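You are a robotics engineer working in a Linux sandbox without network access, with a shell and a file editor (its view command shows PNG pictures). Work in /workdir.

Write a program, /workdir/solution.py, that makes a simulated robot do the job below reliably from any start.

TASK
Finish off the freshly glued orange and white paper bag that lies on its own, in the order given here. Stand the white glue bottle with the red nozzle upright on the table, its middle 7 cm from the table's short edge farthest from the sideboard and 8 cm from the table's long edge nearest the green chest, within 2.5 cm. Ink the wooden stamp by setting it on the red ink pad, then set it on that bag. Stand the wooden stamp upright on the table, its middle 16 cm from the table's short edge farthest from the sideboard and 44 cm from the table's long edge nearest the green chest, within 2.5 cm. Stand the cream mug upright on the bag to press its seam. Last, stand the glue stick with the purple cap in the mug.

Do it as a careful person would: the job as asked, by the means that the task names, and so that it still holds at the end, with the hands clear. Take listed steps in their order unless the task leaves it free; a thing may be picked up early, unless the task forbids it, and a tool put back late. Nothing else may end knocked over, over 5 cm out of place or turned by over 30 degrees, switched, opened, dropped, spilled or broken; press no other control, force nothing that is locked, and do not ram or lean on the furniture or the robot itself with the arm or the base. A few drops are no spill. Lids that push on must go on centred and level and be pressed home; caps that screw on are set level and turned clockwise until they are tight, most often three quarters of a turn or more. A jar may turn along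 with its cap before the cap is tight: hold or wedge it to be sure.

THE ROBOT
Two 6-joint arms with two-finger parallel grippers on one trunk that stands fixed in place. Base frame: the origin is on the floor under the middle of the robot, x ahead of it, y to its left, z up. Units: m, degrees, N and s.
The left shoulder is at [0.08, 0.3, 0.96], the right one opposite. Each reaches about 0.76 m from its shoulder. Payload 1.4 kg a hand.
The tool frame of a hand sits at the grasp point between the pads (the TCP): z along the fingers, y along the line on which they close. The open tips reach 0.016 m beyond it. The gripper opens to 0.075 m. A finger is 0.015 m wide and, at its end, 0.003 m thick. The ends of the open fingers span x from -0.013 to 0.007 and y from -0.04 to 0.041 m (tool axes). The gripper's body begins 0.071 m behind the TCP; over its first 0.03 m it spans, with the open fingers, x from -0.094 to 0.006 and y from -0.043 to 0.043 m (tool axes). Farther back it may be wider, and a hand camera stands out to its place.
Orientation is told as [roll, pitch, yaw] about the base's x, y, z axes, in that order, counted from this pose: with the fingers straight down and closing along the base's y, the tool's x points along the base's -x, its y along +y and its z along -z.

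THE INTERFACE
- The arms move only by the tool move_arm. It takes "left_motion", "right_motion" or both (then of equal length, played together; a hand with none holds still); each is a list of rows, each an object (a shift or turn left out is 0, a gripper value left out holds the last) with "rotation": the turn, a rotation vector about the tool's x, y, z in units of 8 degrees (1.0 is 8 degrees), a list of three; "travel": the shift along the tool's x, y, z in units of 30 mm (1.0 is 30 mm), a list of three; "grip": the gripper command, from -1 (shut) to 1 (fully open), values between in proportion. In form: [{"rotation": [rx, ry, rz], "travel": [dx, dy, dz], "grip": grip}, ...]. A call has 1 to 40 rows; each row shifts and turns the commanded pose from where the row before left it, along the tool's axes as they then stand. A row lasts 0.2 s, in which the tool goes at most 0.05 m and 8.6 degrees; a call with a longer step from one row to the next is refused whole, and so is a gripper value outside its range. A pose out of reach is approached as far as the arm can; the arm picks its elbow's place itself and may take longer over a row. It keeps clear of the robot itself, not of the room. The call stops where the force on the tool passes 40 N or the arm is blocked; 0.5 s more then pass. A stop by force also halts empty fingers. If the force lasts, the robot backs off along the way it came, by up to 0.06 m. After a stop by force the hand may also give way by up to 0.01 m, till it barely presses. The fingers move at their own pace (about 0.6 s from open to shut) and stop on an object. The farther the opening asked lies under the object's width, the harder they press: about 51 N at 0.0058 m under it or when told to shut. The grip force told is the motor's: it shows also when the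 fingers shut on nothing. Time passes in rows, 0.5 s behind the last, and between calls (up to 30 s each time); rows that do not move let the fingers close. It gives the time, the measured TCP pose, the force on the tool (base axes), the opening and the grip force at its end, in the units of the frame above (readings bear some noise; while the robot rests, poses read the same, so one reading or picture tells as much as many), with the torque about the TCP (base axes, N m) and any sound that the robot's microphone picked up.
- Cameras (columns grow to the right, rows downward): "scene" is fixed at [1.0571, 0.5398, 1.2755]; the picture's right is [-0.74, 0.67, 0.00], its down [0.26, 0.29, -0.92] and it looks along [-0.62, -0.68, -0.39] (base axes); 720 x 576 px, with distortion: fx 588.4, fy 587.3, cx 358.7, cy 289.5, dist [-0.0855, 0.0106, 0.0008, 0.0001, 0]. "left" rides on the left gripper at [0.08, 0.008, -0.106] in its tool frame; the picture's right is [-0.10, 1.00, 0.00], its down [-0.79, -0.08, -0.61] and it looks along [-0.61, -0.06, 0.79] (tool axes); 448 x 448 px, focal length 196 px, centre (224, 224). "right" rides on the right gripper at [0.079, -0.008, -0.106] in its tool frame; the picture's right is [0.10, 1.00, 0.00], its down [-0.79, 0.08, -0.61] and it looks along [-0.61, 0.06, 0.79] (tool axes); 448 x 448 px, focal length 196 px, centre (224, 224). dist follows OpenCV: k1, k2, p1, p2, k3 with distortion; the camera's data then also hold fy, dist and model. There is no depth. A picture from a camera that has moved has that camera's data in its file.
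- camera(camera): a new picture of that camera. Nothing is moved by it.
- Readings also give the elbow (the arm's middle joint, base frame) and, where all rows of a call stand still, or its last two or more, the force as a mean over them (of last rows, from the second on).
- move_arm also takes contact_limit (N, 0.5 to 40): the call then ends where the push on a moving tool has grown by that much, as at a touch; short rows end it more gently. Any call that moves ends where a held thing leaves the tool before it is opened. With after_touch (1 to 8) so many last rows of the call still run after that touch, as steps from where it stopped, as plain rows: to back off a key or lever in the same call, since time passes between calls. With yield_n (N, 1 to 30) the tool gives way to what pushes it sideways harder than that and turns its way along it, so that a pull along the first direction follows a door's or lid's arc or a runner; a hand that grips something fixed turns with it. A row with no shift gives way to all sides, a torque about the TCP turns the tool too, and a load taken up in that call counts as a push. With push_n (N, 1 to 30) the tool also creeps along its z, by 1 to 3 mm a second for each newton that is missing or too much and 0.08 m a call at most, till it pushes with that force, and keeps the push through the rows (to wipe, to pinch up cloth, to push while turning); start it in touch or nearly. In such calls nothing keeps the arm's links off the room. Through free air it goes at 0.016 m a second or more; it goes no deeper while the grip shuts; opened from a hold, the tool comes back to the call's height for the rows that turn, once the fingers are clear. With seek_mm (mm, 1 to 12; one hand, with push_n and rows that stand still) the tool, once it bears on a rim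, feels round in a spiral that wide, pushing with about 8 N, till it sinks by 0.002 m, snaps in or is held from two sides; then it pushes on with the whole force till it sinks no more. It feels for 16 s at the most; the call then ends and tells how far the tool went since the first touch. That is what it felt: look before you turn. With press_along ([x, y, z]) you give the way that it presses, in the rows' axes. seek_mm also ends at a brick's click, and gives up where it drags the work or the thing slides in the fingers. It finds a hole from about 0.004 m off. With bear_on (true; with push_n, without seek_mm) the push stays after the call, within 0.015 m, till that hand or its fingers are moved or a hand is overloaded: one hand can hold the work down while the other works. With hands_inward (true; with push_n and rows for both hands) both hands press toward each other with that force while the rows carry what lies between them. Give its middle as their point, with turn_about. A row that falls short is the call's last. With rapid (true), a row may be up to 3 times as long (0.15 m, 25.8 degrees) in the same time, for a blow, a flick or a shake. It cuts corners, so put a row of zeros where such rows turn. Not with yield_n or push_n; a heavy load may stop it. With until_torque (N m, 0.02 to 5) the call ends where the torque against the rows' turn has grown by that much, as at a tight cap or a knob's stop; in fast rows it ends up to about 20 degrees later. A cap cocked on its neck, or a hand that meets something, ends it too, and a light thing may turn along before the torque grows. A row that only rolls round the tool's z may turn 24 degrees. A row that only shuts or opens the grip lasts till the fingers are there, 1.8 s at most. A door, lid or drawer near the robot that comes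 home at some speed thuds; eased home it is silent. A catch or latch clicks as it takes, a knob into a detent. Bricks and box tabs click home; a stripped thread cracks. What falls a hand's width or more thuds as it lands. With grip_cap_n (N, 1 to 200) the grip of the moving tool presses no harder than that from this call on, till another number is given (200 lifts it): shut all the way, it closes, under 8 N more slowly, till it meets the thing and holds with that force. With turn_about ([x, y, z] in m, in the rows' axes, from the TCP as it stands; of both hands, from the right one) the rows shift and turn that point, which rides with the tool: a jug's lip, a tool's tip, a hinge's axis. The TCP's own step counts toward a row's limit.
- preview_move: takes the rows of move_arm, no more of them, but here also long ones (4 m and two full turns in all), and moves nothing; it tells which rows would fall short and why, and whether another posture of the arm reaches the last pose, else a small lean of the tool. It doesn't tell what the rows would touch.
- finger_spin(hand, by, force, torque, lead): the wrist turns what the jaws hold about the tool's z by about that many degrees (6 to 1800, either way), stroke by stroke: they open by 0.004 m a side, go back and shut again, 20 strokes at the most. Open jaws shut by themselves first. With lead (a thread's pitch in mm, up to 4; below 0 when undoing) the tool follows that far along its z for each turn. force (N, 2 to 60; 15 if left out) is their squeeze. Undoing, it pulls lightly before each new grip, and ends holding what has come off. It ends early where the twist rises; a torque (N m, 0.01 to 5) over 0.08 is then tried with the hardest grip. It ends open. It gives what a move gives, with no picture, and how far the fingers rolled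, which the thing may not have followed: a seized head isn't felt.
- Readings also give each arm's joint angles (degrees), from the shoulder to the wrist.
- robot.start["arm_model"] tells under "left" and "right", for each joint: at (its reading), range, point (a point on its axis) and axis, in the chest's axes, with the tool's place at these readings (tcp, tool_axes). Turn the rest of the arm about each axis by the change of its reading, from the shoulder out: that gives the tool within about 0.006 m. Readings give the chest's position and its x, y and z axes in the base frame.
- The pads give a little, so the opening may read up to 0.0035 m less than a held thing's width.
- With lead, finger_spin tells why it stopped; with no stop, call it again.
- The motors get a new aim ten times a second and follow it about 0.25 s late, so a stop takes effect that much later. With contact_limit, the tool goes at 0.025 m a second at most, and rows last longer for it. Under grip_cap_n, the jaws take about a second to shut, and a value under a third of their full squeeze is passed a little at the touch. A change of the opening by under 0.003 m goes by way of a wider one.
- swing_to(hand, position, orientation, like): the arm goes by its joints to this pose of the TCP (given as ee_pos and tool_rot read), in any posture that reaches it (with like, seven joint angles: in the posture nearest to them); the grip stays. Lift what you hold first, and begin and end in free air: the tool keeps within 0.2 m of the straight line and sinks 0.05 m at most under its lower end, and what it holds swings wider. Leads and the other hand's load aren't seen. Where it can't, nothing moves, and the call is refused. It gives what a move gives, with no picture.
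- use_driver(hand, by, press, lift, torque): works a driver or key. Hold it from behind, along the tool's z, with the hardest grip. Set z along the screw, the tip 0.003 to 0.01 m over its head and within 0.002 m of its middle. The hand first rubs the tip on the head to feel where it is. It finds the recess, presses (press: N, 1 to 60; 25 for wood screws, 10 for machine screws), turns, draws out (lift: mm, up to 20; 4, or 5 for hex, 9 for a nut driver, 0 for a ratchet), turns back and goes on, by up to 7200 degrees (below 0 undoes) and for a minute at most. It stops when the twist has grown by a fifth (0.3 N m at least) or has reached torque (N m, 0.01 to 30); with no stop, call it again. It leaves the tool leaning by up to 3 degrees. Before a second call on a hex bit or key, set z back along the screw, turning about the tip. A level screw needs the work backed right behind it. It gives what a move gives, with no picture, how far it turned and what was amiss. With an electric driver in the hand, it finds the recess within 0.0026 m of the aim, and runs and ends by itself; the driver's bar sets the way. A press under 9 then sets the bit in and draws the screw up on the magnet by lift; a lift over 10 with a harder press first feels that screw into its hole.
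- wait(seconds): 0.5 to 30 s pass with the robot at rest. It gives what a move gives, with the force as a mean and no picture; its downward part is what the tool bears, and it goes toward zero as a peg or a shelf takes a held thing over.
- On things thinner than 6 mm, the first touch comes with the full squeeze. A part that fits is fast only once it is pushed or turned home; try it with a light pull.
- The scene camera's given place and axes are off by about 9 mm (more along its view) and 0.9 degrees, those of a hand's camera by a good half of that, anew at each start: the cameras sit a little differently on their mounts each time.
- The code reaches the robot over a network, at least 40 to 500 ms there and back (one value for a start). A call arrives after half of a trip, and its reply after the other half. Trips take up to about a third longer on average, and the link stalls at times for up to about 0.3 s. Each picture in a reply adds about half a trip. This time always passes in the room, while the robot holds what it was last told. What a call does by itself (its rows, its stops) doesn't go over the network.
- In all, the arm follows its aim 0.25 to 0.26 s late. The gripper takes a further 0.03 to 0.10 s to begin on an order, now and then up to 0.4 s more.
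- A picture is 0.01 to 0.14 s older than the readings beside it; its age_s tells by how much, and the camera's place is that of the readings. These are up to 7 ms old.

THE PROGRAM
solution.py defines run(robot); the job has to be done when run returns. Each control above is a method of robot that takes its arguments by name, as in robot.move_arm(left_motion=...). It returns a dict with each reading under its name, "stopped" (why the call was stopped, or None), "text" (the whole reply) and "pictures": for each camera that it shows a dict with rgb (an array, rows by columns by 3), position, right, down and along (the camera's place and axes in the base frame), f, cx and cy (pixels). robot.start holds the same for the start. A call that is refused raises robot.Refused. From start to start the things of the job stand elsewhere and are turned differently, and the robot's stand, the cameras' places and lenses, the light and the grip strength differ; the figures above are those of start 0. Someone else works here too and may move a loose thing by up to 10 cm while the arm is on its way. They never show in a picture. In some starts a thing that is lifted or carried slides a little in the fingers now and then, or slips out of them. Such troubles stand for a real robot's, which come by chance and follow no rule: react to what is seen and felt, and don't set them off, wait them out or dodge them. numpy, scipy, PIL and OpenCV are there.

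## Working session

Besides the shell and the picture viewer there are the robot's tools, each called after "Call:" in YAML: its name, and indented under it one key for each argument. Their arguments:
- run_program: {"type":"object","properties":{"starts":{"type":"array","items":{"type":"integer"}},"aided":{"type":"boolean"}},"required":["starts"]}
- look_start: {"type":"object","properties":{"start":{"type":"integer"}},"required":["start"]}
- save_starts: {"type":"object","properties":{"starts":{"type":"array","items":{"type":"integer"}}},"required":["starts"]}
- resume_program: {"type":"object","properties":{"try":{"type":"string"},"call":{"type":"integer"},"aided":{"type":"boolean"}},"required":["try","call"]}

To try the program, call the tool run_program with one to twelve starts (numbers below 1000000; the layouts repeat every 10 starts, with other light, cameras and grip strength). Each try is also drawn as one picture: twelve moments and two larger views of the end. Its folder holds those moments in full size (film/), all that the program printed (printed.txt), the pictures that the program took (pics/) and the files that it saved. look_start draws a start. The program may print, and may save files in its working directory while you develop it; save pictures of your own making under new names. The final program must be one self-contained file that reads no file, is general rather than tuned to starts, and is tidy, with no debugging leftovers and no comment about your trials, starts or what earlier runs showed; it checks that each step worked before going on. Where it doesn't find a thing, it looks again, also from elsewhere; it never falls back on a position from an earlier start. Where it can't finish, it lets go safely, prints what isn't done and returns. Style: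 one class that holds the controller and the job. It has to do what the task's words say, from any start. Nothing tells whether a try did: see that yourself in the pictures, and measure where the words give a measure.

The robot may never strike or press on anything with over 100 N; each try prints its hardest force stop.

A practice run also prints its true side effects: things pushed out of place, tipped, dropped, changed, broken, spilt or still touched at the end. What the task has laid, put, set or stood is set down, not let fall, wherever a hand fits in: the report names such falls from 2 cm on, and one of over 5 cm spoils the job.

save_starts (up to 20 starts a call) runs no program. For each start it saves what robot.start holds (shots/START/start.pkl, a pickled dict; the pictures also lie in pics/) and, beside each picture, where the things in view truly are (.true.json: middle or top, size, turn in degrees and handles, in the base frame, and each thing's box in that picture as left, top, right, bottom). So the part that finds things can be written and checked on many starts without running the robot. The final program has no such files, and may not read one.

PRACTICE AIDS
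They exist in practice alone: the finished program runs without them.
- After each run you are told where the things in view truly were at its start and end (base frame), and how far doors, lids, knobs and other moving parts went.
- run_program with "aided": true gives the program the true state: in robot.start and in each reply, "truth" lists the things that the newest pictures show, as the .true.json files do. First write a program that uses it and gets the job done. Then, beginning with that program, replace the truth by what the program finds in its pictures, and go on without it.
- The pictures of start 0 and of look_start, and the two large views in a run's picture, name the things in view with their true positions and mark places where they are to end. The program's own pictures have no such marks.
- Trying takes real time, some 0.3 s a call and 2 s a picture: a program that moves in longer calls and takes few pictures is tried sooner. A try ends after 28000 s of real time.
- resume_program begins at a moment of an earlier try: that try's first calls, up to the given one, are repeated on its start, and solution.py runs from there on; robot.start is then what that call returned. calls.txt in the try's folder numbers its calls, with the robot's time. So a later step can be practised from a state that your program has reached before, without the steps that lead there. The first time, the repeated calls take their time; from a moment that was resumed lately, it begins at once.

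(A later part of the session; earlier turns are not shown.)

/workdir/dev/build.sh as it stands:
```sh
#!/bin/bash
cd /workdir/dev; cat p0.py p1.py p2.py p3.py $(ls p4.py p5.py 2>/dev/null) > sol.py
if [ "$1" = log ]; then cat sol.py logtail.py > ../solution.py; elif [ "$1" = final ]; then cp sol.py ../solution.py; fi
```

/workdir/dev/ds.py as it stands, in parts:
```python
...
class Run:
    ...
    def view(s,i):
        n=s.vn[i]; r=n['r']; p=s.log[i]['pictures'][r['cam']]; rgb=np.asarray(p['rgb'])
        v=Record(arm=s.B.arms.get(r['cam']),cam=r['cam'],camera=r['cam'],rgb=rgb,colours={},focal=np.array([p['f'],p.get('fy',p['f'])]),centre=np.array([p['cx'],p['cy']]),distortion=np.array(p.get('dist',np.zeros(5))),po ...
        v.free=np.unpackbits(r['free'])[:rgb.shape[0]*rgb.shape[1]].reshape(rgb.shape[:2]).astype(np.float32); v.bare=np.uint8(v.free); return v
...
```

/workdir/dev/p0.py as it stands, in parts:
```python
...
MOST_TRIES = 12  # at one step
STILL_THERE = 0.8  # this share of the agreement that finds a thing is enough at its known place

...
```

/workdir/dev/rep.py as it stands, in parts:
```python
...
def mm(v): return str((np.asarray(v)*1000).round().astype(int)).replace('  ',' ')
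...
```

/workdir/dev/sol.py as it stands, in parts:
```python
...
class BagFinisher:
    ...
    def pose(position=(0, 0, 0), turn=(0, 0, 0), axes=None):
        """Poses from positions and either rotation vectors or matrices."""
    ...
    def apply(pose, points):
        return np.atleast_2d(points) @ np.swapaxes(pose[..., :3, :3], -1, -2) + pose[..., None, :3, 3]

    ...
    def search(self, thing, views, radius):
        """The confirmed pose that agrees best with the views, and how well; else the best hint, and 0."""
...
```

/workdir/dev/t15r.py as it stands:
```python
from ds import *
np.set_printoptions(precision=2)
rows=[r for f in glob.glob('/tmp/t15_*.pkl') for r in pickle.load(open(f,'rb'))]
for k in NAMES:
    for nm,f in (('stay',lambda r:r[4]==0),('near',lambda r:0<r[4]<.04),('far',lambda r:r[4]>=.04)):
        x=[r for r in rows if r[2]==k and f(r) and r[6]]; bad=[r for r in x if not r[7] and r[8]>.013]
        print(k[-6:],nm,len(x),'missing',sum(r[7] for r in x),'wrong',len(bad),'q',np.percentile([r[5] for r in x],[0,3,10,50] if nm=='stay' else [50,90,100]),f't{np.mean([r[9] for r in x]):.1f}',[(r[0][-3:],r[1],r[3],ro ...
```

```bash
cd /workdir/dev && export OMP_NUM_THREADS=1 OPENBLAS_NUM_THREADS=1 && timeout 280 python t3.py; cat > t27.py <<'E'
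from ds import *
for run,gs in (('008_start106',[[247,248],[250,251],[250,254,255],[258,261,262]]),('008_start114',[[184,185],[191,192]]),('008_start103',[[246,247],[258,259]])):
    R=Run(run); B=R.B
    for g in gs:
        n=R.vn[gs[0][0]]
        for k,t in B.things.items(): t.pose=n['poses'][k].copy(); t.missing=False
        t=B.things['glue stick']; t.missing=True; P,q=B.search(t,[R.view(i) for i in g],.17)
        print(run,g,round(q,2),mm(B.apply(P,t.key)[0]-B.things['mug'].pose[:3,3]),np.degrees(np.arccos(min(P[2,2],1))).round())
E
rm /tmp/t15_*; (timeout 280 python t27.py & timeout 280 python t15.py 0 008_start106 008_start103 008_start114 008_start110; wait; python t15r.py)
```

```text
0: stick 0.64/0.13 ottle 0.83/0.25 stamp 0.89/0.49 mug 0.85/0.34 k pad 0.99/0.60 s0.08 bag 0.98/0.59 s0.03 table [-5. -7.] [-5. -7.] t22
1: stick 0.83/0.00 ottle 0.90/0.22 stamp 0.87/0.61 mug 0.91/0.31 k pad 0.95/0.69 s0.06 bag 0.99/0.62 s0.01 table [ 5. -7.] [ 6. -8.] t20
2: stick 0.76/0.00 ottle 0.86/0.21 stamp 0.85/0.42 mug 0.88/0.27 k pad 0.98/0.52 s0.07 bag 0.99/0.65 s0.09 table [-11.   0.] [-11.   0.] t25
3: stick 0.83/0.27 ottle 0.66/0.22 stamp 0.88/0.49 mug 0.77/0.26 k pad 0.96/0.63 s0.08 bag 0.98/0.58 s0.02 table [11. -1.] [11. -1.] t25
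4: stick 0.79/0.16 ottle 0.88/0.30 stamp 0.89/0.48 mug 0.87/0.87 k pad 0.98/0.55 s0.08 bag 0.99/0.72 s0.02 table [-4. -8.] [ -3. -15.] t27
5: stick 0.70/0.13 ottle 0.90/0.15 stamp 0.91/0.50 mug 0.83/0.47 k pad 0.96/0.48 s0.07 bag 0.99/0.61 s0.02 table [10. -5.] [10. -5.] t25
8: stick 0.75/0.52 ottle 0.85/0.21 stamp 0.92/0.49 mug 0.89/0.37 k pad 0.98/0.41 s0.08 bag 0.99/0.56 s0.04 table [-2. -5.] [-5.  8.] t23
9: stick 0.69/0.13 ottle 0.85/0.29 stamp 0.87/0.49 mug 0.88/0.48 k pad 0.98/0.39 s0.07 bag 0.98/0.59 s0.04 table [-6. -1.] [-6. -1.] t24
11: stick 0.83/0.00 ottle 0.89/0.15 stamp 0.85/0.34 mug 0.85/0.32 k pad 0.96/0.55 s0.04 bag 0.97/0.45 s0.02 table [  6. -11.] [  4. -10.] t20
16: stick 0.76/0.00 ottle 0.90/0.19 stamp 0.90/0.65 mug 0.91/0.83 k pad 0.98/0.52 s0.06 bag 0.98/0.59 s0.03 table [-6.  0.] [-6.  0.] t21
008_start106 [247, 248] 0 [ 8 -7 87] 0.0
008_start106 [250, 251] 0 [ 7 -7 87] 0.0
008_start106 [250, 254, 255] 0.71 [ 7 -8 87] 0.0
008_start106 [258, 261, 262] 0.75 [ 7 -7 88] 0.0
008_start114 [184, 185] 0 [ 3 4 87] 0.0
008_start114 [191, 192] 0.79 [ 4 2 87] 0.0
008_start103 [246, 247] 0 [ 8 -8 78] 0.0
008_start103 [258, 259] 0.43 [15 2 92] 26.0
bottle stay 52 missing 0 wrong 0 q [0.66 0.76 0.77 0.8 ] t0.1 []
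bottle near 53 missing 49 wrong 4 q [0.13 0.81 0.89] t0.1 [('106', 172, 2, 0.8, 29), ('103', 69, 2, 0.8, 18), ('103', 280, 2, 0.5, 20)]
bottle far 56 missing 56 wrong 0 q [0.04 0.1  0.27] t0.1 []
stamp stay 50 missing 0 wrong 0 q [0.68 0.71 0.77 0.82] t0.1 []
stamp near 50 missing 49 wrong 1 q [0.15 0.83 0.93] t0.1 [('103', 280, 2, 0.79, 18)]
stamp far 51 missing 51 wrong 0 q [0.03 0.13 0.22] t0.1 []
mug stay 53 missing 0 wrong 0 q [0.71 0.74 0.77 0.83] t0.1 []
mug near 53 missing 44 wrong 8 q [0.42 0.87 0.96] t0.1 [('103', 24, 2, 0.57, 20), ('103', 82, 2, 0.54, 35), ('103', 148, 2, 0.59, 29)]
mug far 53 missing 53 wrong 0 q [0.17 0.3  0.43] t0.1 []
 stick stay 45 missing 0 wrong 0 q [0.61 0.64 0.7  0.81] t0.1 []
 stick near 44 missing 40 wrong 2 q [0.12 0.79 0.87] t0.1 [('103', 186, 2, 0.49, 22), ('110', 89, 2, 0.83, 16)]
 stick far 43 missing 43 wrong 0 q [0.04 0.14 0.24] t0.1 []
nk pad stay 58 missing 0 wrong 0 q [0.85 0.92 0.94 0.96] t0.1 []
nk pad near 58 missing 51 wrong 5 q [0.35 0.87 0.96] t0.0 [('103', 247, 2, 0.95, 20), ('103', 300, 2, 0.66, 20), ('114', 24, 2, 0.62, 33)]
nk pad far 57 missing 57 wrong 0 q [0.06 0.26 0.39] t0.0 []
bag stay 53 missing 0 wrong 0 q [0.94 0.95 0.96 0.98] t0.1 []
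bag near 54 missing 48 wrong 3 q [0.6  0.98 0.99] t0.1 [('103', 186, 2, 0.98, 15), ('103', 207, 2, 0.76, 33), ('110', 156, 2, 0.7, 30)]
bag far 53 missing 53 wrong 0 q [0.28 0.44 0.63] t0.0 []
```

```bash
cd /workdir/dev && sed -i 's/^STILL_THERE = 0.8 /STILL_THERE = 0.9 /' p0.py && ./build.sh log && export OMP_NUM_THREADS=1 OPENBLAS_NUM_THREADS=1 && timeout 500 python t8.py 2 2>&1 | tail -5
```

```text
stamp the bag True 73 251
stand the stamp at its place True 94 349
stand the mug on the bag True 119 423
stand the glue stick in the mug True 142 498
min slack 0.07173862449226764
```

Call:
run_program:
  starts: [102,107,112,117,120,124,128,131]
  aided: true

```text
start 102: the program ran to its end; ended at 337 s after 199 calls; force stops 0; side effects: none; picture: runs/009_start102/film.png
truly, at the start (base frame, m): glue bottle middle [0.353, -0.188, 0.765], turned -87.0 degrees; rubber stamp middle [0.642, 0.116, 0.789], turned 0.0 degrees; ink pad top [0.603, 0.027, 0.764], turned -90.0 degrees; folded bag blank middle [0.329, 0.003, 0.751], its own corners [[0.298, 0.087, 0.751], [0.295, -0.062, 0.751], [0.28, -0.075, 0.751], [0.284, 0.088, 0.751]], 49% lying open; mug middle [0.674, -0.219, 0.797], turned -1.0 degrees; glue stick middle [0.374, -0.124, 0.798], turned -112.0 degrees; glue nozzle middle [0.285, -0.192, 0.765], turned to -0.0 degrees (shut 0.0, open 180.0); glue cap middle [0.304, -0.19, 0.765], turned -87.0 degrees; printed sheet middle [0.376, 0.302, 0.753], its own corners [[0.276, 0.421, 0.753], [0.25, 0.212, 0.753], [0.476, 0.184, 0.753], [0.502, 0.393, 0.753]], 100% lying open; printed sheet middle [0.375, 0.303, 0.753], its own corners [[0.276, 0.422, 0.753], [0.248, 0.214, 0.753], [0.474, 0.184, 0.752], [0.502, 0.393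, 0.752]], 100% lying open; printed sheet middle [0.369, 0.294, 0.75], its own corners [[0.264, 0.408, 0.75], [0.247, 0.199, 0.75], [0.474, 0.181, 0.75], [0.491, 0.39, 0.75]], 100% lying open; printed sheet middle [0.378, 0.301, 0.752], its own corners [[0.277, 0.419, 0.752], [0.253, 0.21, 0.752], [0.479, 0.184, 0.752], [0.503, 0.393, 0.752]], 100% lying open; printed sheet middle [0.38, 0.306, 0.752], its own corners [[0.283, 0.427, 0.752], [0.252, 0.219, 0.752], [0.477, 0.186, 0.752], [0.508, 0.393, 0.751]], 100% lying open; pressed-flat bag blank middle [0.372, 0.349, 0.754], its own corners [[0.467, 0.331, 0.754], [0.348, 0.442, 0.754], [0.278, 0.367, 0.754], [0.397, 0.256, 0.754]], 100% lying open; plain sheet middle [0.363, 0.483, 0.808], its own corners [[0.238, 0.461, 0.797], [0.427, 0.372, 0.811], [0.489, 0.505, 0.799], [0.299, 0.594, 0.812]], 100% lying open; pressed-flat bag blank middle [0.412, 0.243, 0.761], its own corners [[0.317, 0.257, 0.762], [0.44, 0.15, 0.762], [0.507, 0.228, 0.757], [0.384, 0.335, 0.757]], 100% lying open
truly, at the end (base frame, m): glue bottle middle [0.32, -0.194, 0.799], turned 45.0 degrees; rubber stamp middle [0.683, -0.096, 0.789], turned -154.0 degrees; ink pad top [0.603, 0.027, 0.764], turned -90.0 degrees; folded bag blank middle [0.329, 0.003, 0.75], its own corners [[0.298, 0.088, 0.751], [0.295, -0.061, 0.751], [0.28, -0.075, 0.751], [0.284, 0.088, 0.751]], 49% lying open; mug middle [0.345, 0.023, 0.798], turned 59.0 degrees; glue stick middle [0.336, 0.007, 0.806], turned -117.0 degrees; plain sheet middle [0.363, 0.483, 0.808], its own corners [[0.238, 0.461, 0.797], [0.427, 0.372, 0.811], [0.489, 0.505, 0.799], [0.299, 0.594, 0.812]], 100% lying open; cracker pack middle [0.378, 0.555, 0.777], turned -15.0 degrees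; drink sachet middle [0.441, 0.464, 0.798], turned -91.0 degrees; drink sachet middle [0.44, 0.462, 0.789], turned -94.0 degrees; wafer pack middle [0.452, 0.57, 0.77], turned -25.0 degrees; wooden bowl middle [0.46, 0.552, 0.781], turned -90.0 degrees; pressed-flat bag blank middle [0.372, 0.349, 0.754], its own corners [[0.467, 0.331, 0.754], [0.348, 0.442, 0.754], [0.278, 0.367, 0.754], [0.397, 0.256, 0.754]], 100% lying open; wooden stick middle [0.512, 0.629, 0.82], turned -22.0 degrees; glue nozzle middle [0.321, -0.193, 0.868], turned to 0.0 degrees (shut 0.0, open 180.0); printed sheet middle [0.375, 0.303, 0.753], its own corners [[0.276, 0.422, 0.753], [0.248, 0.214, 0.753], [0.474, 0.184, 0.752], [0.502, 0.393, 0.752]], 100% lying open
truly, parts that move: glue nozzle turns from 0 (shut) to 180 (open) degrees: -0 at the start, -0 to -0 on the way, 0 at the end
calls 200 real 798

start 107: the program ran to its end; ended at 436 s after 273 calls; force stops 0; side effects: none; picture: runs/009_start107/film.png
truly, at the start (base frame, m): glue bottle middle [0.353, -0.238, 0.765], turned -87.0 degrees; work table top [0.674, 0.459, 0.75], turned -90.0 degrees; rubber stamp middle [0.704, 0.064, 0.789], turned 0.0 degrees; ink pad top [0.603, -0.023, 0.764], turned -90.0 degrees; folded bag blank middle [0.329, -0.047, 0.751], its own corners [[0.298, 0.037, 0.751], [0.295, -0.112, 0.751], [0.28, -0.125, 0.751], [0.284, 0.038, 0.751]], 49% lying open; mug middle [0.689, -0.252, 0.797], turned 162.0 degrees; glue stick middle [0.49, -0.283, 0.798], turned -23.0 degrees; pressed-flat bag blank middle [0.372, 0.299, 0.754], its own corners [[0.467, 0.281, 0.754], [0.348, 0.393, 0.754], [0.277, 0.317, 0.754], [0.397, 0.206, 0.754]], 100% lying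 open; printed sheet middle [0.38, 0.256, 0.752], its own corners [[0.283, 0.377, 0.752], [0.252, 0.17, 0.752], [0.477, 0.136, 0.752], [0.508, 0.343, 0.751]], 100% lying open; printed sheet middle [0.376, 0.252, 0.753], its own corners [[0.276, 0.371, 0.753], [0.25, 0.162, 0.753], [0.476, 0.134, 0.753], [0.502, 0.343, 0.753]], 100% lying open; printed sheet middle [0.375, 0.254, 0.753], its own corners [[0.276, 0.372, 0.753], [0.248, 0.164, 0.753], [0.474, 0.135, 0.752], [0.502, 0.343, 0.752]], 100% lying open; printed sheet middle [0.378, 0.251, 0.752], its own corners [[0.277, 0.369, 0.752], [0.253, 0.16, 0.752], [0.479, 0.134, 0.752], [0.503, 0.343, 0.752]], 100% lying open; drink sachet middle [0.441, 0.414, 0.798], turned -91.0 degrees; printed sheet middle [0.369, 0.244, 0.75], its own corners [[0.264, 0.358, 0.75], [0.247, 0.149, 0.75], [0.474, 0.131, 0.75], [0.491, 0.34, 0.75]], 100% lying open; drink sachet middle [0.44, 0.412, 0.789], turned -94.0 degrees; plain sheet middle [0.363, 0.433, 0.808], its own corners [[0.238, 0.411, 0.797], [0.427, 0.322, 0.811], [0.489, 0.455, 0.799], [0.299, 0.544, 0.812]], 100% lying open
truly, at the end (base frame, m): glue bottle middle [0.32, -0.237, 0.799], turned 179.0 degrees; work table top [0.674, 0.459, 0.75], turned -90.0 degrees; rubber stamp middle [0.682, -0.149, 0.789], turned -114.0 degrees; ink pad top [0.603, -0.023, 0.764], turned -90.0 degrees; folded bag blank middle [0.343, -0.061, 0.75], its own corners [[0.305, 0.02, 0.751], [0.316, -0.129, 0.751], [0.302, -0.144, 0.751], [0.291, 0.019, 0.751]], 50% lying open; mug middle [0.328, -0.053, 0.798], turned 151.0 degrees; glue stick middle [0.341, -0.061, 0.806], turned 17.0 degrees; plain sheet middle [0.363, 0.433, 0.808], its own corners [[0.238, 0.411, 0.797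], [0.427, 0.322, 0.811], [0.489, 0.455, 0.799], [0.299, 0.544, 0.812]], 100% lying open; cracker pack middle [0.378, 0.505, 0.777], turned -15.0 degrees; drink sachet middle [0.441, 0.414, 0.798], turned -91.0 degrees; drink sachet middle [0.44, 0.412, 0.789], turned -94.0 degrees; drink sachet middle [0.439, 0.414, 0.781], turned -88.0 degrees; glue nozzle middle [0.319, -0.237, 0.868], turned to 0.0 degrees (shut 0.0, open 180.0); wafer pack middle [0.452, 0.52, 0.77], turned -25.0 degrees; drink sachet middle [0.438, 0.412, 0.773], turned -91.0 degrees; wooden bowl middle [0.46, 0.502, 0.781], turned -90.0 degrees
truly, parts that move: glue nozzle turns from 0 (shut) to 180 (open) degrees: -0 at the start, -0 to -0 on the way, 0 at the end
calls 274 real 1044

start 112: the program ran to its end; ended at 365 s after 198 calls; force stops 0; side effects: none; picture: runs/009_start112/film.png
truly, at the start (base frame, m): glue bottle middle [0.353, -0.188, 0.765], turned -87.0 degrees; rubber stamp middle [0.642, 0.116, 0.789], turned 0.0 degrees; ink pad top [0.603, 0.027, 0.764], turned -90.0 degrees; folded bag blank middle [0.329, 0.003, 0.751], its own corners [[0.298, 0.087, 0.751], [0.295, -0.062, 0.751], [0.28, -0.075, 0.751], [0.284, 0.088, 0.751]], 49% lying open; mug middle [0.674, -0.218, 0.797], turned -1.0 degrees; glue stick middle [0.374, -0.124, 0.798], turned -112.0 degrees; pressed-flat bag blank middle [0.42, 0.256, 0.761], its own corners [[0.324, 0.263, 0.763], [0.455, 0.167, 0.762], [0.516, 0.25, 0.757], [0.385, 0.346, 0.758]], 100% lying open; printed sheet middle [0.376, 0.302, 0.753], its own corners [[0.276, 0.421, 0.753], [0.25, 0.212, 0.753], [0.476, 0.184, 0.753], [0.502, 0.393, 0.753]], 100% lying open; printed sheet middle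 [0.378, 0.301, 0.752], its own corners [[0.277, 0.419, 0.752], [0.253, 0.21, 0.752], [0.479, 0.184, 0.752], [0.503, 0.393, 0.752]], 100% lying open; printed sheet middle [0.375, 0.304, 0.753], its own corners [[0.276, 0.422, 0.753], [0.248, 0.214, 0.753], [0.474, 0.185, 0.752], [0.502, 0.393, 0.752]], 100% lying open; printed sheet middle [0.38, 0.306, 0.752], its own corners [[0.283, 0.427, 0.752], [0.252, 0.22, 0.752], [0.477, 0.186, 0.752], [0.508, 0.393, 0.751]], 100% lying open; printed sheet middle [0.38, 0.298, 0.751], its own corners [[0.282, 0.418, 0.751], [0.252, 0.21, 0.751], [0.478, 0.179, 0.751], [0.508, 0.387, 0.751]], 100% lying open; pressed-flat bag blank middle [0.412, 0.243, 0.761], its own corners [[0.317, 0.257, 0.762], [0.44, 0.15, 0.762], [0.507, 0.228, 0.757], [0.384, 0.335, 0.757]], 100% lying open; printed sheet middle [0.369, 0.294, 0.75], its own corners [[0.264, 0.408, 0.75], [0.247, 0.199, 0.75], [0.474, 0.181, 0.75], [0.491, 0.39, 0.75]], 100% lying open; pressed-flat bag blank middle [0.428, 0.242, 0.763], its own corners [[0.333, 0.259, 0.764], [0.452, 0.149, 0.764], [0.522, 0.224, 0.758], [0.403, 0.335, 0.76]], 100% lying open; pressed-flat bag blank middle [0.409, 0.239, 0.76], its own corners [[0.313, 0.243, 0.761], [0.447, 0.151, 0.761], [0.505, 0.235, 0.756], [0.371, 0.328, 0.757]], 100% lying open
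truly, at the end (base frame, m): glue bottle middle [0.323, -0.192, 0.799], turned 45.0 degrees; rubber stamp middle [0.682, -0.095, 0.789], turned -180.0 degrees; ink pad top [0.603, 0.027, 0.764], turned -90.0 degrees; folded bag blank middle [0.332, 0.003, 0.75], its own corners [[0.302, 0.088, 0.751], [0.298, -0.061, 0.751], [0.282, -0.074, 0.751], [0.288, 0.089, 0.751]], 51% lying open; mug middle [0.349, 0.026, 0.798], turned 65.0 degrees; glue stick middle [0.344, 0.008, 0.806], turned -112.0 degrees; plain sheet middle [0.363, 0.483, 0.808], its own corners [[0.238, 0.461, 0.797], [0.427, 0.372, 0.811], [0.489, 0.505, 0.799], [0.299, 0.594, 0.812]], 100% lying open; drink sachet middle [0.44, 0.462, 0.789], turned -94.0 degrees; drink sachet middle [0.439, 0.464, 0.781], turned -88.0 degrees; drink sachet middle [0.438, 0.462, 0.773], turned -91.0 degrees; wooden bowl middle [0.46, 0.552, 0.781], turned -90.0 degrees; pressed-flat bag blank middle [0.372, 0.349, 0.754], its own corners [[0.467, 0.331, 0.754], [0.348, 0.443, 0.754], [0.277, 0.367, 0.754], [0.397, 0.256, 0.754]], 100% lying open; glue nozzle middle [0.323, -0.192, 0.868], turned to 0.0 degrees (shut 0.0, open 180.0); glue cap middle [0.323, -0.192, 0.849], turned 45.0 degrees; printed sheet middle [0.375, 0.304, 0.753], its own corners [[0.276, 0.422, 0.753], [0.248, 0.214, 0.753], [0.474, 0.185, 0.752], [0.502, 0.393, 0.752]], 100% lying open; printed sheet middle [0.376, 0.302, 0.753], its own corners [[0.276, 0.421, 0.753], [0.25, 0.212, 0.753], [0.476, 0.184, 0.753], [0.502, 0.393, 0.753]], 100% lying open
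truly, parts that move: glue nozzle turns from 0 (shut) to 180 (open) degrees: -0 at the start, -0 to -0 on the way, 0 at the end
calls 199 real 803

start 117: the program ran to its end; ended at 405 s after 261 calls; force stops 0; side effects: none; picture: runs/009_start117/film.png
truly, at the start (base frame, m): glue bottle middle [0.353, -0.238, 0.765], turned -87.0 degrees; rubber stamp middle [0.704, 0.064, 0.789], turned 0.0 degrees; ink pad top [0.603, -0.023, 0.764], turned -90.0 degrees; folded bag blank middle [0.329, -0.047, 0.751], its own corners [[0.298, 0.037, 0.751], [0.295, -0.112, 0.751], [0.28, -0.125, 0.751], [0.284, 0.038, 0.751]], 49% lying open; mug middle [0.689, -0.252, 0.797], turned 162.0 degrees; glue stick middle [0.49, -0.283, 0.798], turned -23.0 degrees; pressed-flat bag blank middle [0.372, 0.299, 0.754], its own corners [[0.467, 0.281, 0.754], [0.348, 0.393, 0.754], [0.277, 0.317, 0.754], [0.397, 0.206, 0.754]], 100% lying open; printed sheet middle [0.38, 0.256, 0.752], its own corners [[0.283, 0.377, 0.752], [0.252, 0.17, 0.752], [0.477, 0.136, 0.752], [0.508, 0.343, 0.751]], 100% lying open; printed sheet middle [0.376, 0.252, 0.753], its own corners [[0.276, 0.371, 0.753], [0.25, 0.162, 0.753], [0.476, 0.134, 0.753], [0.502, 0.343, 0.753]], 100% lying open; printed sheet middle [0.375, 0.254, 0.753], its own corners [[0.276, 0.372, 0.753], [0.248, 0.164, 0.753], [0.474, 0.135, 0.752], [0.502, 0.343, 0.752]], 100% lying open; printed sheet middle [0.378, 0.251, 0.752], its own corners [[0.277, 0.369, 0.752], [0.253, 0.16, 0.752], [0.479, 0.134, 0.752], [0.503, 0.343, 0.752]], 100% lying open; printed sheet middle [0.38, 0.248, 0.751], its own corners [[0.282, 0.368, 0.751], [0.252, 0.16, 0.751], [0.478, 0.129, 0.751], [0.508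, 0.337, 0.751]], 100% lying open; drink sachet middle [0.441, 0.414, 0.798], turned -91.0 degrees; printed sheet middle [0.369, 0.244, 0.75], its own corners [[0.264, 0.358, 0.75], [0.247, 0.149, 0.75], [0.474, 0.131, 0.75], [0.491, 0.34, 0.75]], 100% lying open; drink sachet middle [0.44, 0.412, 0.789], turned -94.0 degrees; plain sheet middle [0.363, 0.433, 0.808], its own corners [[0.238, 0.411, 0.797], [0.427, 0.322, 0.811], [0.489, 0.455, 0.799], [0.299, 0.544, 0.812]], 100% lying open
truly, at the end (base frame, m): glue bottle middle [0.318, -0.239, 0.799], turned 178.0 degrees; rubber stamp middle [0.679, -0.154, 0.789], turned -143.0 degrees; ink pad top [0.603, -0.023, 0.764], turned -90.0 degrees; folded bag blank middle [0.335, -0.06, 0.75], its own corners [[0.308, 0.026, 0.751], [0.299, -0.123, 0.751], [0.283, -0.136, 0.751], [0.294, 0.027, 0.751]], 50% lying open; mug middle [0.329, -0.07, 0.798], turned -125.0 degrees; glue stick middle [0.341, -0.055, 0.806], turned 13.0 degrees; plain sheet middle [0.363, 0.433, 0.808], its own corners [[0.238, 0.411, 0.797], [0.427, 0.322, 0.811], [0.489, 0.455, 0.799], [0.299, 0.544, 0.812]], 100% lying open; drink sachet middle [0.441, 0.414, 0.798], turned -91.0 degrees; drink sachet middle [0.44, 0.412, 0.789], turned -94.0 degrees; drink sachet middle [0.439, 0.414, 0.781], turned -88.0 degrees; wafer pack middle [0.452, 0.52, 0.77], turned -25.0 degrees; glue nozzle middle [0.317, -0.239, 0.868], turned to 0.0 degrees (shut 0.0, open 180.0); drink sachet middle [0.438, 0.412, 0.773], turned -91.0 degrees; wooden bowl middle [0.46, 0.502, 0.781], turned -90.0 degrees; drink sachet middle [0.437, 0.414, 0.764], turned -94.0 degrees; glue cap middle [0.318, -0.239, 0.849], turned 178.0 degrees
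truly, parts that move: glue nozzle turns from 0 (shut) to 180 (open) degrees: -0 at the start, -0 to -0 on the way, 0 at the end
calls 262 real 939

start 120: the program ran to its end; ended at 326 s after 200 calls; force stops 0; side effects: none; picture: runs/009_start120/film.png
truly, at the start (base frame, m): glue bottle middle [0.403, -0.238, 0.765], turned -87.0 degrees; rubber stamp middle [0.71, 0.074, 0.789], turned 0.0 degrees; ink pad top [0.653, -0.023, 0.764], turned -90.0 degrees; folded bag blank middle [0.379, -0.047, 0.751], its own corners [[0.348, 0.037, 0.751], [0.345, -0.112, 0.751], [0.33, -0.125, 0.751], [0.334, 0.038, 0.751]], 49% lying open; mug middle [0.759, -0.274, 0.797], turned 8.0 degrees; glue stick middle [0.531, -0.273, 0.798], turned 109.0 degrees; glue nozzle middle [0.335, -0.242, 0.765], turned to -0.0 degrees (shut 0.0, open 180.0); glue cap middle [0.354, -0.24, 0.765], turned -87.0 degrees; printed sheet middle [0.419, 0.244, 0.75], its own corners [[0.314, 0.358, 0.75], [0.297, 0.149, 0.75], [0.524, 0.131, 0.75], [0.541, 0.34, 0.75]], 100% lying open; printed sheet middle [0.426, 0.252, 0.753], its own corners [[0.326, 0.371, 0.753], [0.3, 0.162, 0.753], [0.526, 0.134, 0.753], [0.552, 0.343, 0.753]], 100% lying open; printed sheet middle [0.425, 0.253, 0.753], its own corners [[0.326, 0.372, 0.753], [0.298, 0.164, 0.753], [0.524, 0.134, 0.752], [0.552, 0.343, 0.752]], 100% lying open; printed sheet middle [0.428, 0.251, 0.752], its own corners [[0.327, 0.369, 0.752], [0.303, 0.16, 0.752], [0.529, 0.134, 0.752], [0.553, 0.343, 0.752]], 100% lying open; pressed-flat bag blank middle [0.422, 0.299, 0.754], its own corners [[0.517, 0.281, 0.754], [0.398, 0.392, 0.754], [0.328, 0.317, 0.754], [0.447, 0.206, 0.754]], 100%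 lying open; printed sheet middle [0.43, 0.256, 0.752], its own corners [[0.333, 0.377, 0.752], [0.302, 0.169, 0.752], [0.527, 0.136, 0.752], [0.558, 0.343, 0.751]], 100% lying open; printed sheet middle [0.43, 0.248, 0.751], its own corners [[0.332, 0.368, 0.751], [0.303, 0.16, 0.751], [0.528, 0.129, 0.751], [0.558, 0.336, 0.751]], 100% lying open; plain sheet middle [0.413, 0.433, 0.808], its own corners [[0.288, 0.411, 0.797], [0.477, 0.322, 0.811], [0.539, 0.455, 0.799], [0.349, 0.544, 0.812]], 100% lying open
truly, at the end (base frame, m): glue bottle middle [0.374, -0.242, 0.799], turned 165.0 degrees; rubber stamp middle [0.73, -0.147, 0.789], turned -136.0 degrees; ink pad top [0.653, -0.023, 0.764], turned -90.0 degrees; folded bag blank middle [0.376, -0.043, 0.75], its own corners [[0.351, 0.043, 0.751], [0.339, -0.105, 0.751], [0.323, -0.118, 0.751], [0.337, 0.045, 0.751]], 50% lying open; mug middle [0.376, -0.016, 0.798], turned 98.0 degrees; glue stick middle [0.379, -0.035, 0.806], turned 136.0 degrees; plain sheet middle [0.413, 0.433, 0.808], its own corners [[0.288, 0.411, 0.797], [0.477, 0.322, 0.811], [0.539, 0.455, 0.799], [0.349, 0.544, 0.812]], 100% lying open; glue nozzle middle [0.373, -0.242, 0.868], turned to 0.0 degrees (shut 0.0, open 180.0); glue cap middle [0.374, -0.242, 0.849], turned 165.0 degrees; drink sachet middle [0.491, 0.414, 0.798], turned -91.0 degrees; drink sachet middle [0.49, 0.412, 0.789], turned -94.0 degrees; drink sachet middle [0.489, 0.414, 0.781], turned -88.0 degrees; drink sachet middle [0.488, 0.412, 0.773], turned -91.0 degrees; drink sachet middle [0.487, 0.414, 0.764], turned -94.0 degrees; wooden bowl middle [0.51, 0.502, 0.781], turned -90.0 degrees; pressed-flat bag blank middle [0.422, 0.299, 0.754], its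 own corners [[0.517, 0.281, 0.754], [0.398, 0.392, 0.754], [0.328, 0.317, 0.754], [0.447, 0.206, 0.754]], 100% lying open
truly, parts that move: glue nozzle turns from 0 (shut) to 180 (open) degrees: -0 at the start, -0 to -0 on the way, 0 at the end
calls 201 real 793

start 124: the program ran to its end; ended at 351 s after 192 calls; force stops 0; side effects: none; picture: runs/009_start124/film.png
truly, at the start (base frame, m): glue bottle middle [0.403, -0.288, 0.765], turned -87.0 degrees; rubber stamp middle [0.675, 0.018, 0.789], turned 0.0 degrees; ink pad top [0.653, -0.073, 0.764], turned -90.0 degrees; folded bag blank middle [0.379, -0.097, 0.751], its own corners [[0.348, -0.013, 0.751], [0.345, -0.162, 0.751], [0.33, -0.175, 0.751], [0.334, -0.012, 0.751]], 49% lying open; mug middle [0.753, -0.319, 0.797], turned 19.0 degrees; glue stick middle [0.488, -0.274, 0.798], turned 10.0 degrees; plain sheet middle [0.413, 0.383, 0.808], its own corners [[0.288, 0.361, 0.797], [0.477, 0.272, 0.811], [0.539, 0.405, 0.799], [0.349, 0.494, 0.812]], 100% lying open; glue cap middle [0.354, -0.29, 0.765], turned -87.0 degrees; glue nozzle middle [0.335, -0.292, 0.765], turned to -0.0 degrees (shut 0.0, open 180.0); pressed-flat bag blank middle [0.422, 0.249, 0.754], its own corners [[0.517, 0.231, 0.754], [0.398, 0.343, 0.754], [0.327, 0.267, 0.754], [0.447, 0.156, 0.754]], 100% lying open; drink sachet middle [0.491, 0.364, 0.798], turned -91.0 degrees; drink sachet middle [0.49, 0.362, 0.789], turned -94.0 degrees; drink sachet middle [0.489, 0.364, 0.781], turned -88.0 degrees; drink sachet middle [0.488, 0.362, 0.773], turned -91.0 degrees; printed sheet middle [0.425, 0.204, 0.753], its own corners [[0.326, 0.322, 0.753], [0.298, 0.114, 0.753], [0.524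, 0.085, 0.752], [0.552, 0.293, 0.752]], 100% lying open; printed sheet middle [0.43, 0.206, 0.752], its own corners [[0.333, 0.327, 0.752], [0.302, 0.12, 0.752], [0.527, 0.086, 0.752], [0.558, 0.293, 0.751]], 100% lying open
truly, at the end (base frame, m): glue bottle middle [0.374, -0.29, 0.799], turned 15.0 degrees; rubber stamp middle [0.732, -0.197, 0.789], turned -48.0 degrees; ink pad top [0.655, -0.073, 0.764], turned -89.0 degrees; folded bag blank middle [0.379, -0.104, 0.75], its own corners [[0.348, -0.019, 0.751], [0.345, -0.168, 0.751], [0.329, -0.182, 0.751], [0.334, -0.019, 0.751]], 49% lying open; mug middle [0.388, -0.084, 0.798], turned 86.0 degrees; glue stick middle [0.385, -0.103, 0.806], turned 83.0 degrees; glue nozzle middle [0.375, -0.29, 0.868], turned to 0.0 degrees (shut 0.0, open 180.0); glue cap middle [0.374, -0.29, 0.849], turned 15.0 degrees; plain sheet middle [0.413, 0.383, 0.808], its own corners [[0.288, 0.361, 0.797], [0.477, 0.272, 0.811], [0.539, 0.405, 0.799], [0.349, 0.494, 0.812]], 100% lying open; cracker pack middle [0.428, 0.455, 0.777], turned -15.0 degrees; wafer pack middle [0.502, 0.47, 0.77], turned -25.0 degrees; drink sachet middle [0.491, 0.364, 0.798], turned -91.0 degrees; drink sachet middle [0.49, 0.362, 0.789], turned -94.0 degrees; wooden bowl middle [0.51, 0.452, 0.781], turned -90.0 degrees; drink sachet middle [0.489, 0.364, 0.781], turned -88.0 degrees; drink sachet middle [0.488, 0.362, 0.773], turned -91.0 degrees
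truly, parts that move: glue nozzle turns from 0 (shut) to 180 (open) degrees: -0 at the start, -0 to -0 on the way, 0 at the end
calls 193 real 799

start 128: the program ran to its end; ended at 412 s after 247 calls; force stops 0; side effects: none; picture: runs/009_start128/film.png
truly, at the start (base frame, m): glue bottle middle [0.303, -0.238, 0.765], turned -87.0 degrees; rubber stamp middle [0.547, 0.072, 0.789], turned 0.0 degrees; ink pad top [0.553, -0.023, 0.764], turned -90.0 degrees; folded bag blank middle [0.279, -0.047, 0.751], its own corners [[0.248, 0.037, 0.751], [0.245, -0.112, 0.751], [0.23, -0.125, 0.751], [0.234, 0.038, 0.751]], 49% lying open; mug middle [0.614, -0.266, 0.797], turned -94.0 degrees; glue stick middle [0.396, -0.237, 0.798], turned -138.0 degrees; drink sachet middle [0.391, 0.414, 0.798], turned -91.0 degrees; jar lid middle [0.453, -0.219, 0.775], turned 59.0 degrees; drink sachet middle [0.39, 0.412, 0.789], turned -94.0 degrees; pressed-flat bag blank middle [0.322, 0.299, 0.754], its own corners [[0.417, 0.281, 0.754], [0.298, 0.393, 0.754], [0.227, 0.317, 0.754], [0.347, 0.206, 0.754]], 100% lying open; drink sachet middle [0.389, 0.414, 0.781], turned -88.0 degrees; printed sheet middle [0.33, 0.256, 0.752], its own corners [[0.233, 0.377, 0.752], [0.202, 0.17, 0.752], [0.427, 0.136, 0.752], [0.458, 0.343, 0.751]], 100% lying open; pressed-flat bag blank middle [0.37, 0.206, 0.761], its own corners [[0.274, 0.213, 0.763], [0.405, 0.117, 0.762], [0.466, 0.2, 0.757], [0.335, 0.296, 0.758]], 100% lying open; printed sheet middle [0.326, 0.252, 0.753], its own corners [[0.226, 0.371, 0.753], [0.2, 0.162, 0.753], [0.426, 0.134, 0.753], [0.452, 0.343, 0.753]], 100% lying open; printed sheet middle [0.328, 0.251, 0.752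], its own corners [[0.227, 0.369, 0.752], [0.203, 0.16, 0.752], [0.429, 0.134, 0.752], [0.453, 0.343, 0.752]], 100% lying open; printed sheet middle [0.325, 0.254, 0.753], its own corners [[0.226, 0.372, 0.753], [0.198, 0.164, 0.753], [0.424, 0.135, 0.752], [0.452, 0.343, 0.752]], 100% lying open
truly, at the end (base frame, m): glue bottle middle [0.273, -0.239, 0.799], turned 163.0 degrees; rubber stamp middle [0.632, -0.152, 0.789], turned -171.0 degrees; ink pad top [0.553, -0.023, 0.764], turned -90.0 degrees; folded bag blank middle [0.28, -0.047, 0.75], its own corners [[0.248, 0.037, 0.751], [0.247, -0.112, 0.751], [0.232, -0.126, 0.751], [0.234, 0.037, 0.751]], 49% lying open; mug middle [0.299, -0.053, 0.798], turned -48.0 degrees; glue stick middle [0.289, -0.039, 0.806], turned -151.0 degrees; plain sheet middle [0.313, 0.433, 0.808], its own corners [[0.188, 0.411, 0.797], [0.377, 0.322, 0.811], [0.439, 0.455, 0.799], [0.249, 0.544, 0.812]], 100% lying open; drink sachet middle [0.391, 0.414, 0.798], turned -91.0 degrees; drink sachet middle [0.39, 0.412, 0.789], turned -94.0 degrees; drink sachet middle [0.389, 0.414, 0.781], turned -88.0 degrees; drink sachet middle [0.388, 0.412, 0.773], turned -91.0 degrees; wooden bowl middle [0.41, 0.502, 0.781], turned -90.0 degrees; drink sachet middle [0.387, 0.414, 0.764], turned -94.0 degrees; glue nozzle middle [0.272, -0.239, 0.868], turned to 0.0 degrees (shut 0.0, open 180.0); glue cap middle [0.273, -0.239, 0.849], turned 163.0 degrees; cake pack middle [0.489, 0.453, 0.781], turned -30.0 degrees
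truly, parts that move: glue nozzle turns from 0 (shut) to 180 (open) degrees: -0 at the start, -0 to -0 on the way, 0 at the end
calls 248 real 943

start 131: the program ran to its end; ended at 286 s after 186 calls; force stops 0; side effects: none; picture: runs/009_start131/film.png
truly, at the start (base frame, m): glue bottle middle [0.488, 0.082, 0.765], turned -42.0 degrees; rubber stamp middle [0.513, 0.534, 0.789], turned 45.0 degrees; ink pad top [0.513, 0.411, 0.764], turned -45.0 degrees; folded bag blank middle [0.337, 0.199, 0.751], its own corners [[0.255, 0.237, 0.751], [0.358, 0.13, 0.751], [0.357, 0.109, 0.751], [0.245, 0.228, 0.751]], 49% lying open; mug middle [0.691, 0.244, 0.797], turned -50.0 degrees; glue stick middle [0.568, 0.128, 0.798], turned -155.0 degrees; pressed-flat bag blank middle [0.225, 0.359, 0.754], its own corners [[0.219, 0.262, 0.752], [0.314, 0.394, 0.754], [0.231, 0.455, 0.754], [0.135, 0.323, 0.755]], 100% lying open; pressed-flat bag blank middle [0.225, 0.358, 0.753], its own corners [[0.222, 0.262, 0.751], [0.314, 0.396, 0.753], [0.229, 0.455, 0.754], [0.137, 0.32, 0.754]], 100% lying open; pressed-flat bag blank middle [0.232, 0.392, 0.757], its own corners [[0.191, 0.305, 0.757], [0.329, 0.392, 0.756], [0.274, 0.479, 0.754], [0.136, 0.392, 0.756]], 100% lying open; pressed-flat bag blank middle [0.241, 0.391, 0.755], its own corners [[0.233, 0.295, 0.753], [0.33, 0.426, 0.754], [0.248, 0.487, 0.754], [0.151, 0.357, 0.756]], 100% lying open; pressed-flat bag blank middle [0.262, 0.442, 0.768], its own corners [[0.174, 0.402, 0.77], [0.335, 0.38, 0.768], [0.349, 0.481, 0.763], [0.188, 0.504, 0.766]], 100% lying open; top blank of the fanned pile middle [0.267, 0.443, 0.769], its own corners [[0.179, 0.426, 0.771],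 [0.325, 0.399, 0.769], [0.336, 0.382, 0.77], [0.176, 0.412, 0.772]], 52% lying open; pressed-flat bag blank middle [0.229, 0.421, 0.759], its own corners [[0.16, 0.353, 0.76], [0.32, 0.387, 0.759], [0.298, 0.488, 0.755], [0.139, 0.454, 0.756]], 100% lying open; pressed-flat bag blank middle [0.231, 0.42, 0.758], its own corners [[0.165, 0.349, 0.759], [0.323, 0.39, 0.758], [0.297, 0.49, 0.754], [0.139, 0.449, 0.755]], 100% lying open; pressed-flat bag blank middle [0.226, 0.423, 0.76], its own corners [[0.155, 0.358, 0.761], [0.315, 0.387, 0.761], [0.297, 0.488, 0.756], [0.137, 0.459, 0.757]], 100% lying open; pressed-flat bag blank middle [0.226, 0.428, 0.761], its own corners [[0.148, 0.37, 0.762], [0.311, 0.382, 0.762], [0.303, 0.485, 0.757], [0.141, 0.473, 0.757]], 100% lying open
truly, at the end (base frame, m): glue bottle middle [0.469, 0.06, 0.799], turned -163.0 degrees; rubber stamp middle [0.657, 0.379, 0.789], turned -26.0 degrees; ink pad top [0.513, 0.411, 0.764], turned -45.0 degrees; folded bag blank middle [0.334, 0.193, 0.75], its own corners [[0.253, 0.232, 0.751], [0.355, 0.124, 0.751], [0.354, 0.103, 0.751], [0.243, 0.222, 0.751]], 51% lying open; mug middle [0.328, 0.18, 0.798], turned -115.0 degrees; glue stick middle [0.332, 0.196, 0.806], turned 152.0 degrees; pressed-flat bag blank middle [0.27, 0.471, 0.765], its own corners [[0.184, 0.426, 0.769], [0.347, 0.412, 0.765], [0.356, 0.515, 0.759], [0.193, 0.529, 0.764]], 100% lying open; top blank of the fanned pile middle [0.267, 0.443, 0.769], its own corners [[0.179, 0.426, 0.771], [0.325, 0.399, 0.769], [0.336, 0.382, 0.77], [0.176, 0.412, 0.772]], 52% lying open; pressed-flat bag blank middle [0.262, 0.442, 0.768], its own corners [[0.174, 0.402, 0.77], [0.335, 0.38, 0.768], [0.349, 0.481,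 0.763], [0.188, 0.504, 0.766]], 100% lying open; pressed-flat bag blank middle [0.251, 0.451, 0.766], its own corners [[0.166, 0.405, 0.768], [0.328, 0.393, 0.766], [0.336, 0.496, 0.76], [0.173, 0.508, 0.763]], 100% lying open; pressed-flat bag blank middle [0.287, 0.484, 0.762], its own corners [[0.21, 0.426, 0.767], [0.373, 0.439, 0.76], [0.364, 0.542, 0.755], [0.202, 0.529, 0.761]], 100% lying open; pressed-flat bag blank middle [0.251, 0.442, 0.764], its own corners [[0.171, 0.388, 0.766], [0.334, 0.393, 0.764], [0.331, 0.496, 0.758], [0.168, 0.491, 0.762]], 100% lying open; pressed-flat bag blank middle [0.237, 0.438, 0.763], its own corners [[0.158, 0.383, 0.764], [0.321, 0.39, 0.764], [0.317, 0.492, 0.758], [0.154, 0.486, 0.76]], 100% lying open; pressed-flat bag blank middle [0.222, 0.443, 0.761], its own corners [[0.149, 0.38, 0.763], [0.31, 0.404, 0.762], [0.294, 0.506, 0.757], [0.133, 0.481, 0.758]], 100% lying open; pressed-flat bag blank middle [0.226, 0.428, 0.761], its own corners [[0.148, 0.37, 0.762], [0.311, 0.382, 0.762], [0.303, 0.485, 0.757], [0.141, 0.473, 0.757]], 100% lying open; pressed-flat bag blank middle [0.226, 0.423, 0.76], its own corners [[0.155, 0.358, 0.761], [0.315, 0.387, 0.761], [0.297, 0.488, 0.756], [0.137, 0.459, 0.757]], 100% lying open
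truly, parts that move: glue nozzle turns from 0 (shut) to 180 (open) degrees: -0 at the start, -0 to -0 on the way, 0 at the end
calls 187 real 716
```

```bash
cd /workdir && export OMP_NUM_THREADS=1 OPENBLAS_NUM_THREADS=1; timeout 300 python dev/rep.py all 009; timeout 100 python dev/rep.py 009_start107 1 60 280
```

```text
##### 009_start102
  ok [ 0 -4]t0 [7 1]t0 [14 -7]t0
133 TRUE MOVE rubber stamp [ 7  0 -19] tilt 0
  ok [3 4]t0 [7 4]t0 [1 0]t0
198 find glue stick looks7 | err[-11 -5  4] tilt 0/0 foot0.757
   calls 200 real 798
##### 009_start107
  ok [0 3]t0 [ 7 -7]t0
100 TRUE MOVE folded bag blank [12 -8 -1] tilt None
101 == stamp the bag False off[-1 26]t0
101 REVISED [np.True_, np.False_, np.False_, False, False, False]
130 TRUE MOVE rubber stamp [ 8 -1 -17] tilt 0
  ok [7 2]t0 [ 8 18]t0
165 still_fits FALSE
166 pick_up FALSE
166 == d the stamp at its place False off[-329 107]t0
  ok [2 1]t0
213 MISSING stamp [.49]
213 line_up FALSE
  ok [ 1 -2]t0 [-4 1]t0
272 find glue stick looks6 | err[-2 -2 5] tilt 0/0 foot0.757
   calls 274 real 1044
##### 009_start112
  ok [ 3 -2]t0
58 TRUE MOVE pressed-flat waffle bag [-14 25 -1] tilt None
  ok [ 6 -1]t0 [ 6 -4]t0 [2 5]t0 [9 6]t0 [ 3 -1]t0
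197 find glue stick looks6 | err[-12 -4  5] tilt 0/0 foot0.757
   calls 199 real 803
##### 009_start117
  ok [-2 1]t0 [ 0 -3]t0
100 TRUE MOVE folded bag blank [ 5 -13 -1] tilt None
101 == stamp the bag False off[ 2 21]t0
101 REVISED [np.True_, np.False_, np.False_, False, False, False]
105 still_fits FALSE
105 pick_up FALSE
105 == ink the stamp False off[-267 -16]t0
111 still_fits FALSE
112 pick_up FALSE
112 == ink the stamp False off[-267 -16]t0
141 TRUE MOVE rubber stamp [ 4  1 -16] tilt 0
  ok [2 1]t0 [12 9]t0 [-1 -4]t0
210 move False x1 [12 1 21] [ 0.5 -3.6 -0.3]
  ok [5 5]t0 [ 1 -1]t0
260 find glue stick looks6 | err[-3 0 5] tilt 0/0 foot0.757
   calls 262 real 939
##### 009_start120
  ok [ 4 -2]t0 [ 3 -1]t0 [16 -1]t0 [0 3]t0 [2 8]t0 [0 0]t0
199 find glue stick looks7 | err[-5 -5 5] tilt 0/0 foot0.757
   calls 201 real 793
##### 009_start124
23   search mug 0.86 was [.28] d
23 find mug looks3 | err[ -1 -15  3] tilt 0/0 foot0.75
23   search ink pad 0.98 was [.98] d
23 find ink pad looks0 | err[ 3 -12  0] tilt 0/None foot0
23   search bag 0.98 was [.98] d
23 find bag looks0 | err[ 5 -5 1] tilt 0/None foot0
  ok [4 0]t0
54 TRUE MOVE pressed-flat waffle bag [ 23 -24 17] tilt None
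  ok [ 3 -2]t0 [12 13]t0
133 TRUE MOVE rubber stamp [ 4 -1 -20] tilt 0
  ok [2 3]t0 [7 1]t0 [-2 0]t0
   calls 193 real 799
##### 009_start128
20 PLAN glue stick right c0.6 lean8>8 ASIDE t14
44 == glue bottle at its place False off[33 2]t90
44 PLAN glue bottle right c2.6 lean15>15 ASIDE t2
70 == glue bottle at its place False off[73 30]t90
  ok [3 1]t0 [ 4 -1]t0 [17 16]t0 [ 2 -2]t0 [6 8]t0 [3 0]t0
246 find glue stick looks6 | err[-9 2 5] tilt 0/0 foot0.757
   calls 248 real 943
##### 009_start131
  ok [3 3]t0 [ 0 -4]t0 [ 4 12]t0 [0 4]t0 [2 5]t0 [-4 -1]t0
185 find glue stick looks3 | err[ 3 -4 12] tilt 0/0 foot0.757
   calls 187 real 716
61 load q0.92 G[ 2 1 58] lean56 roll2 w29.8 | err[-4 5 -1] tilt 2/2 foot0.78
65 load q0.85 G[ 2 0 58] lean57 roll2 w29.8 | err[-1 4 0] tilt 2/2 foot0.781
72 == ink the stamp True off[ 7 -7]t0 | err[-2 3 -1] tilt 0/0 foot0.764
72 PLAN stamp right c1.0 lean40>40 t1
87 load q0.87 G[ 0 1 59] lean40 roll1 w29.4 | err[-1 3 -1] tilt 1/1 foot0.792
91 load q0.81 G[ 0 3 59] lean40 roll0 w29.4 | err[-4 0 0] tilt 1/2 foot0.767
100 TRUE MOVE folded bag blank [12 -8 -1] tilt None
101 == stamp the bag False off[-1 26]t0 | err[-4 -1 -1] tilt 0/0 foot0.751
101 REVISED [np.True_, np.False_, np.False_, False, False, False]
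101 PLAN stamp right c1.0 lean40>40 t4
115 load q0.74 G[ 0 -1 58] lean40 roll1 w29.4 | err[-3 2 0] tilt 1/1 foot0.783
119 load q0.88 G[ 0 0 58] lean40 roll2 w29.4 | err[-2 3 -1] tilt 1/0 foot0.781
130 TRUE MOVE rubber stamp [ 8 -1 -17] tilt 0
131 == ink the stamp True off[7 2]t0 | err[-3 2 0] tilt 0/0 foot0.764
131 PLAN stamp right c1.0 lean40>40 t1
145 load q0.87 G[-1 1 61] lean41 roll0 w30.0 | err[-3 5 -2] tilt 1/1 foot0.793
149 load q0.86 G[-1 1 61] lean41 roll-0 w30.0 | err[-2 1 0] tilt 1/1 foot0.769
159 == stamp the bag True off[ 8 18]t0 | err[-1 1 1] tilt 0/0 foot0.751
159 PLAN stamp right c1.2 lean48>48 t5
165 still_fits FALSE
166 pick_up FALSE
166 == d the stamp at its place False off[-329 107]t0 | err[-1 0 -1] tilt 0/0 foot0.751
166 PLAN stamp right c1.2 lean48>48 t3
180 load q0.67 G[-1 0 60] lean49 roll-1 w29.5 | err[ 0 1 -1] tilt 1/1 foot0.784
185 load q0.54 G[-1 1 59] lean49 roll0 w29.5 | err[-1 3 -1] tilt 1/2 foot0.769
193 == d the stamp at its place True off[2 1]t0 | err[0 4 0] tilt 0/0 foot0.75
193 PLAN mug right c2.8 lean40>40 t3
207 load q0.82 G[ 3 36 79] lean40 roll1 w7.0 | err[0 5 2] tilt 2/1 foot0.764
213 load q0.85 G[ 4 37 78] lean39 roll1 w7.0 | err[-3 2 4] tilt 1/2 foot0.765
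213 MISSING stamp [.49]
213 line_up FALSE
228 load q0.87 G[ 4 37 79] lean39 roll0 w7.0 | err[-3 1 3] tilt 0/2 foot0.763
235 == stand the mug on the bag True off[ 1 -2]t0 | err[-4 1 3] tilt 0/0 foot0.75
235 PLAN glue stick right c2.0 lean16>16 t16
250 load q0.70 G[ 3 1 84] lean17 roll0 w23.9 | err[-1 2 2] tilt 1/1 foot0.786
253 load q0.86 G[ 4 2 85] lean17 roll1 w23.9 | err[-1 1 2] tilt 1/1 foot0.873
256 load q0.85 G[ 3 2 85] lean17 roll1 w23.9 | err[-1 0 2] tilt 0/1 foot0.861
264 == he glue stick in the mug True off[-4 1]t0 | err[-3 -5 5] tilt 0/0 foot0.757
272 find glue stick looks6 | err[-2 -2 5] tilt 0/0 foot0.757
   calls 274 real 1044
```

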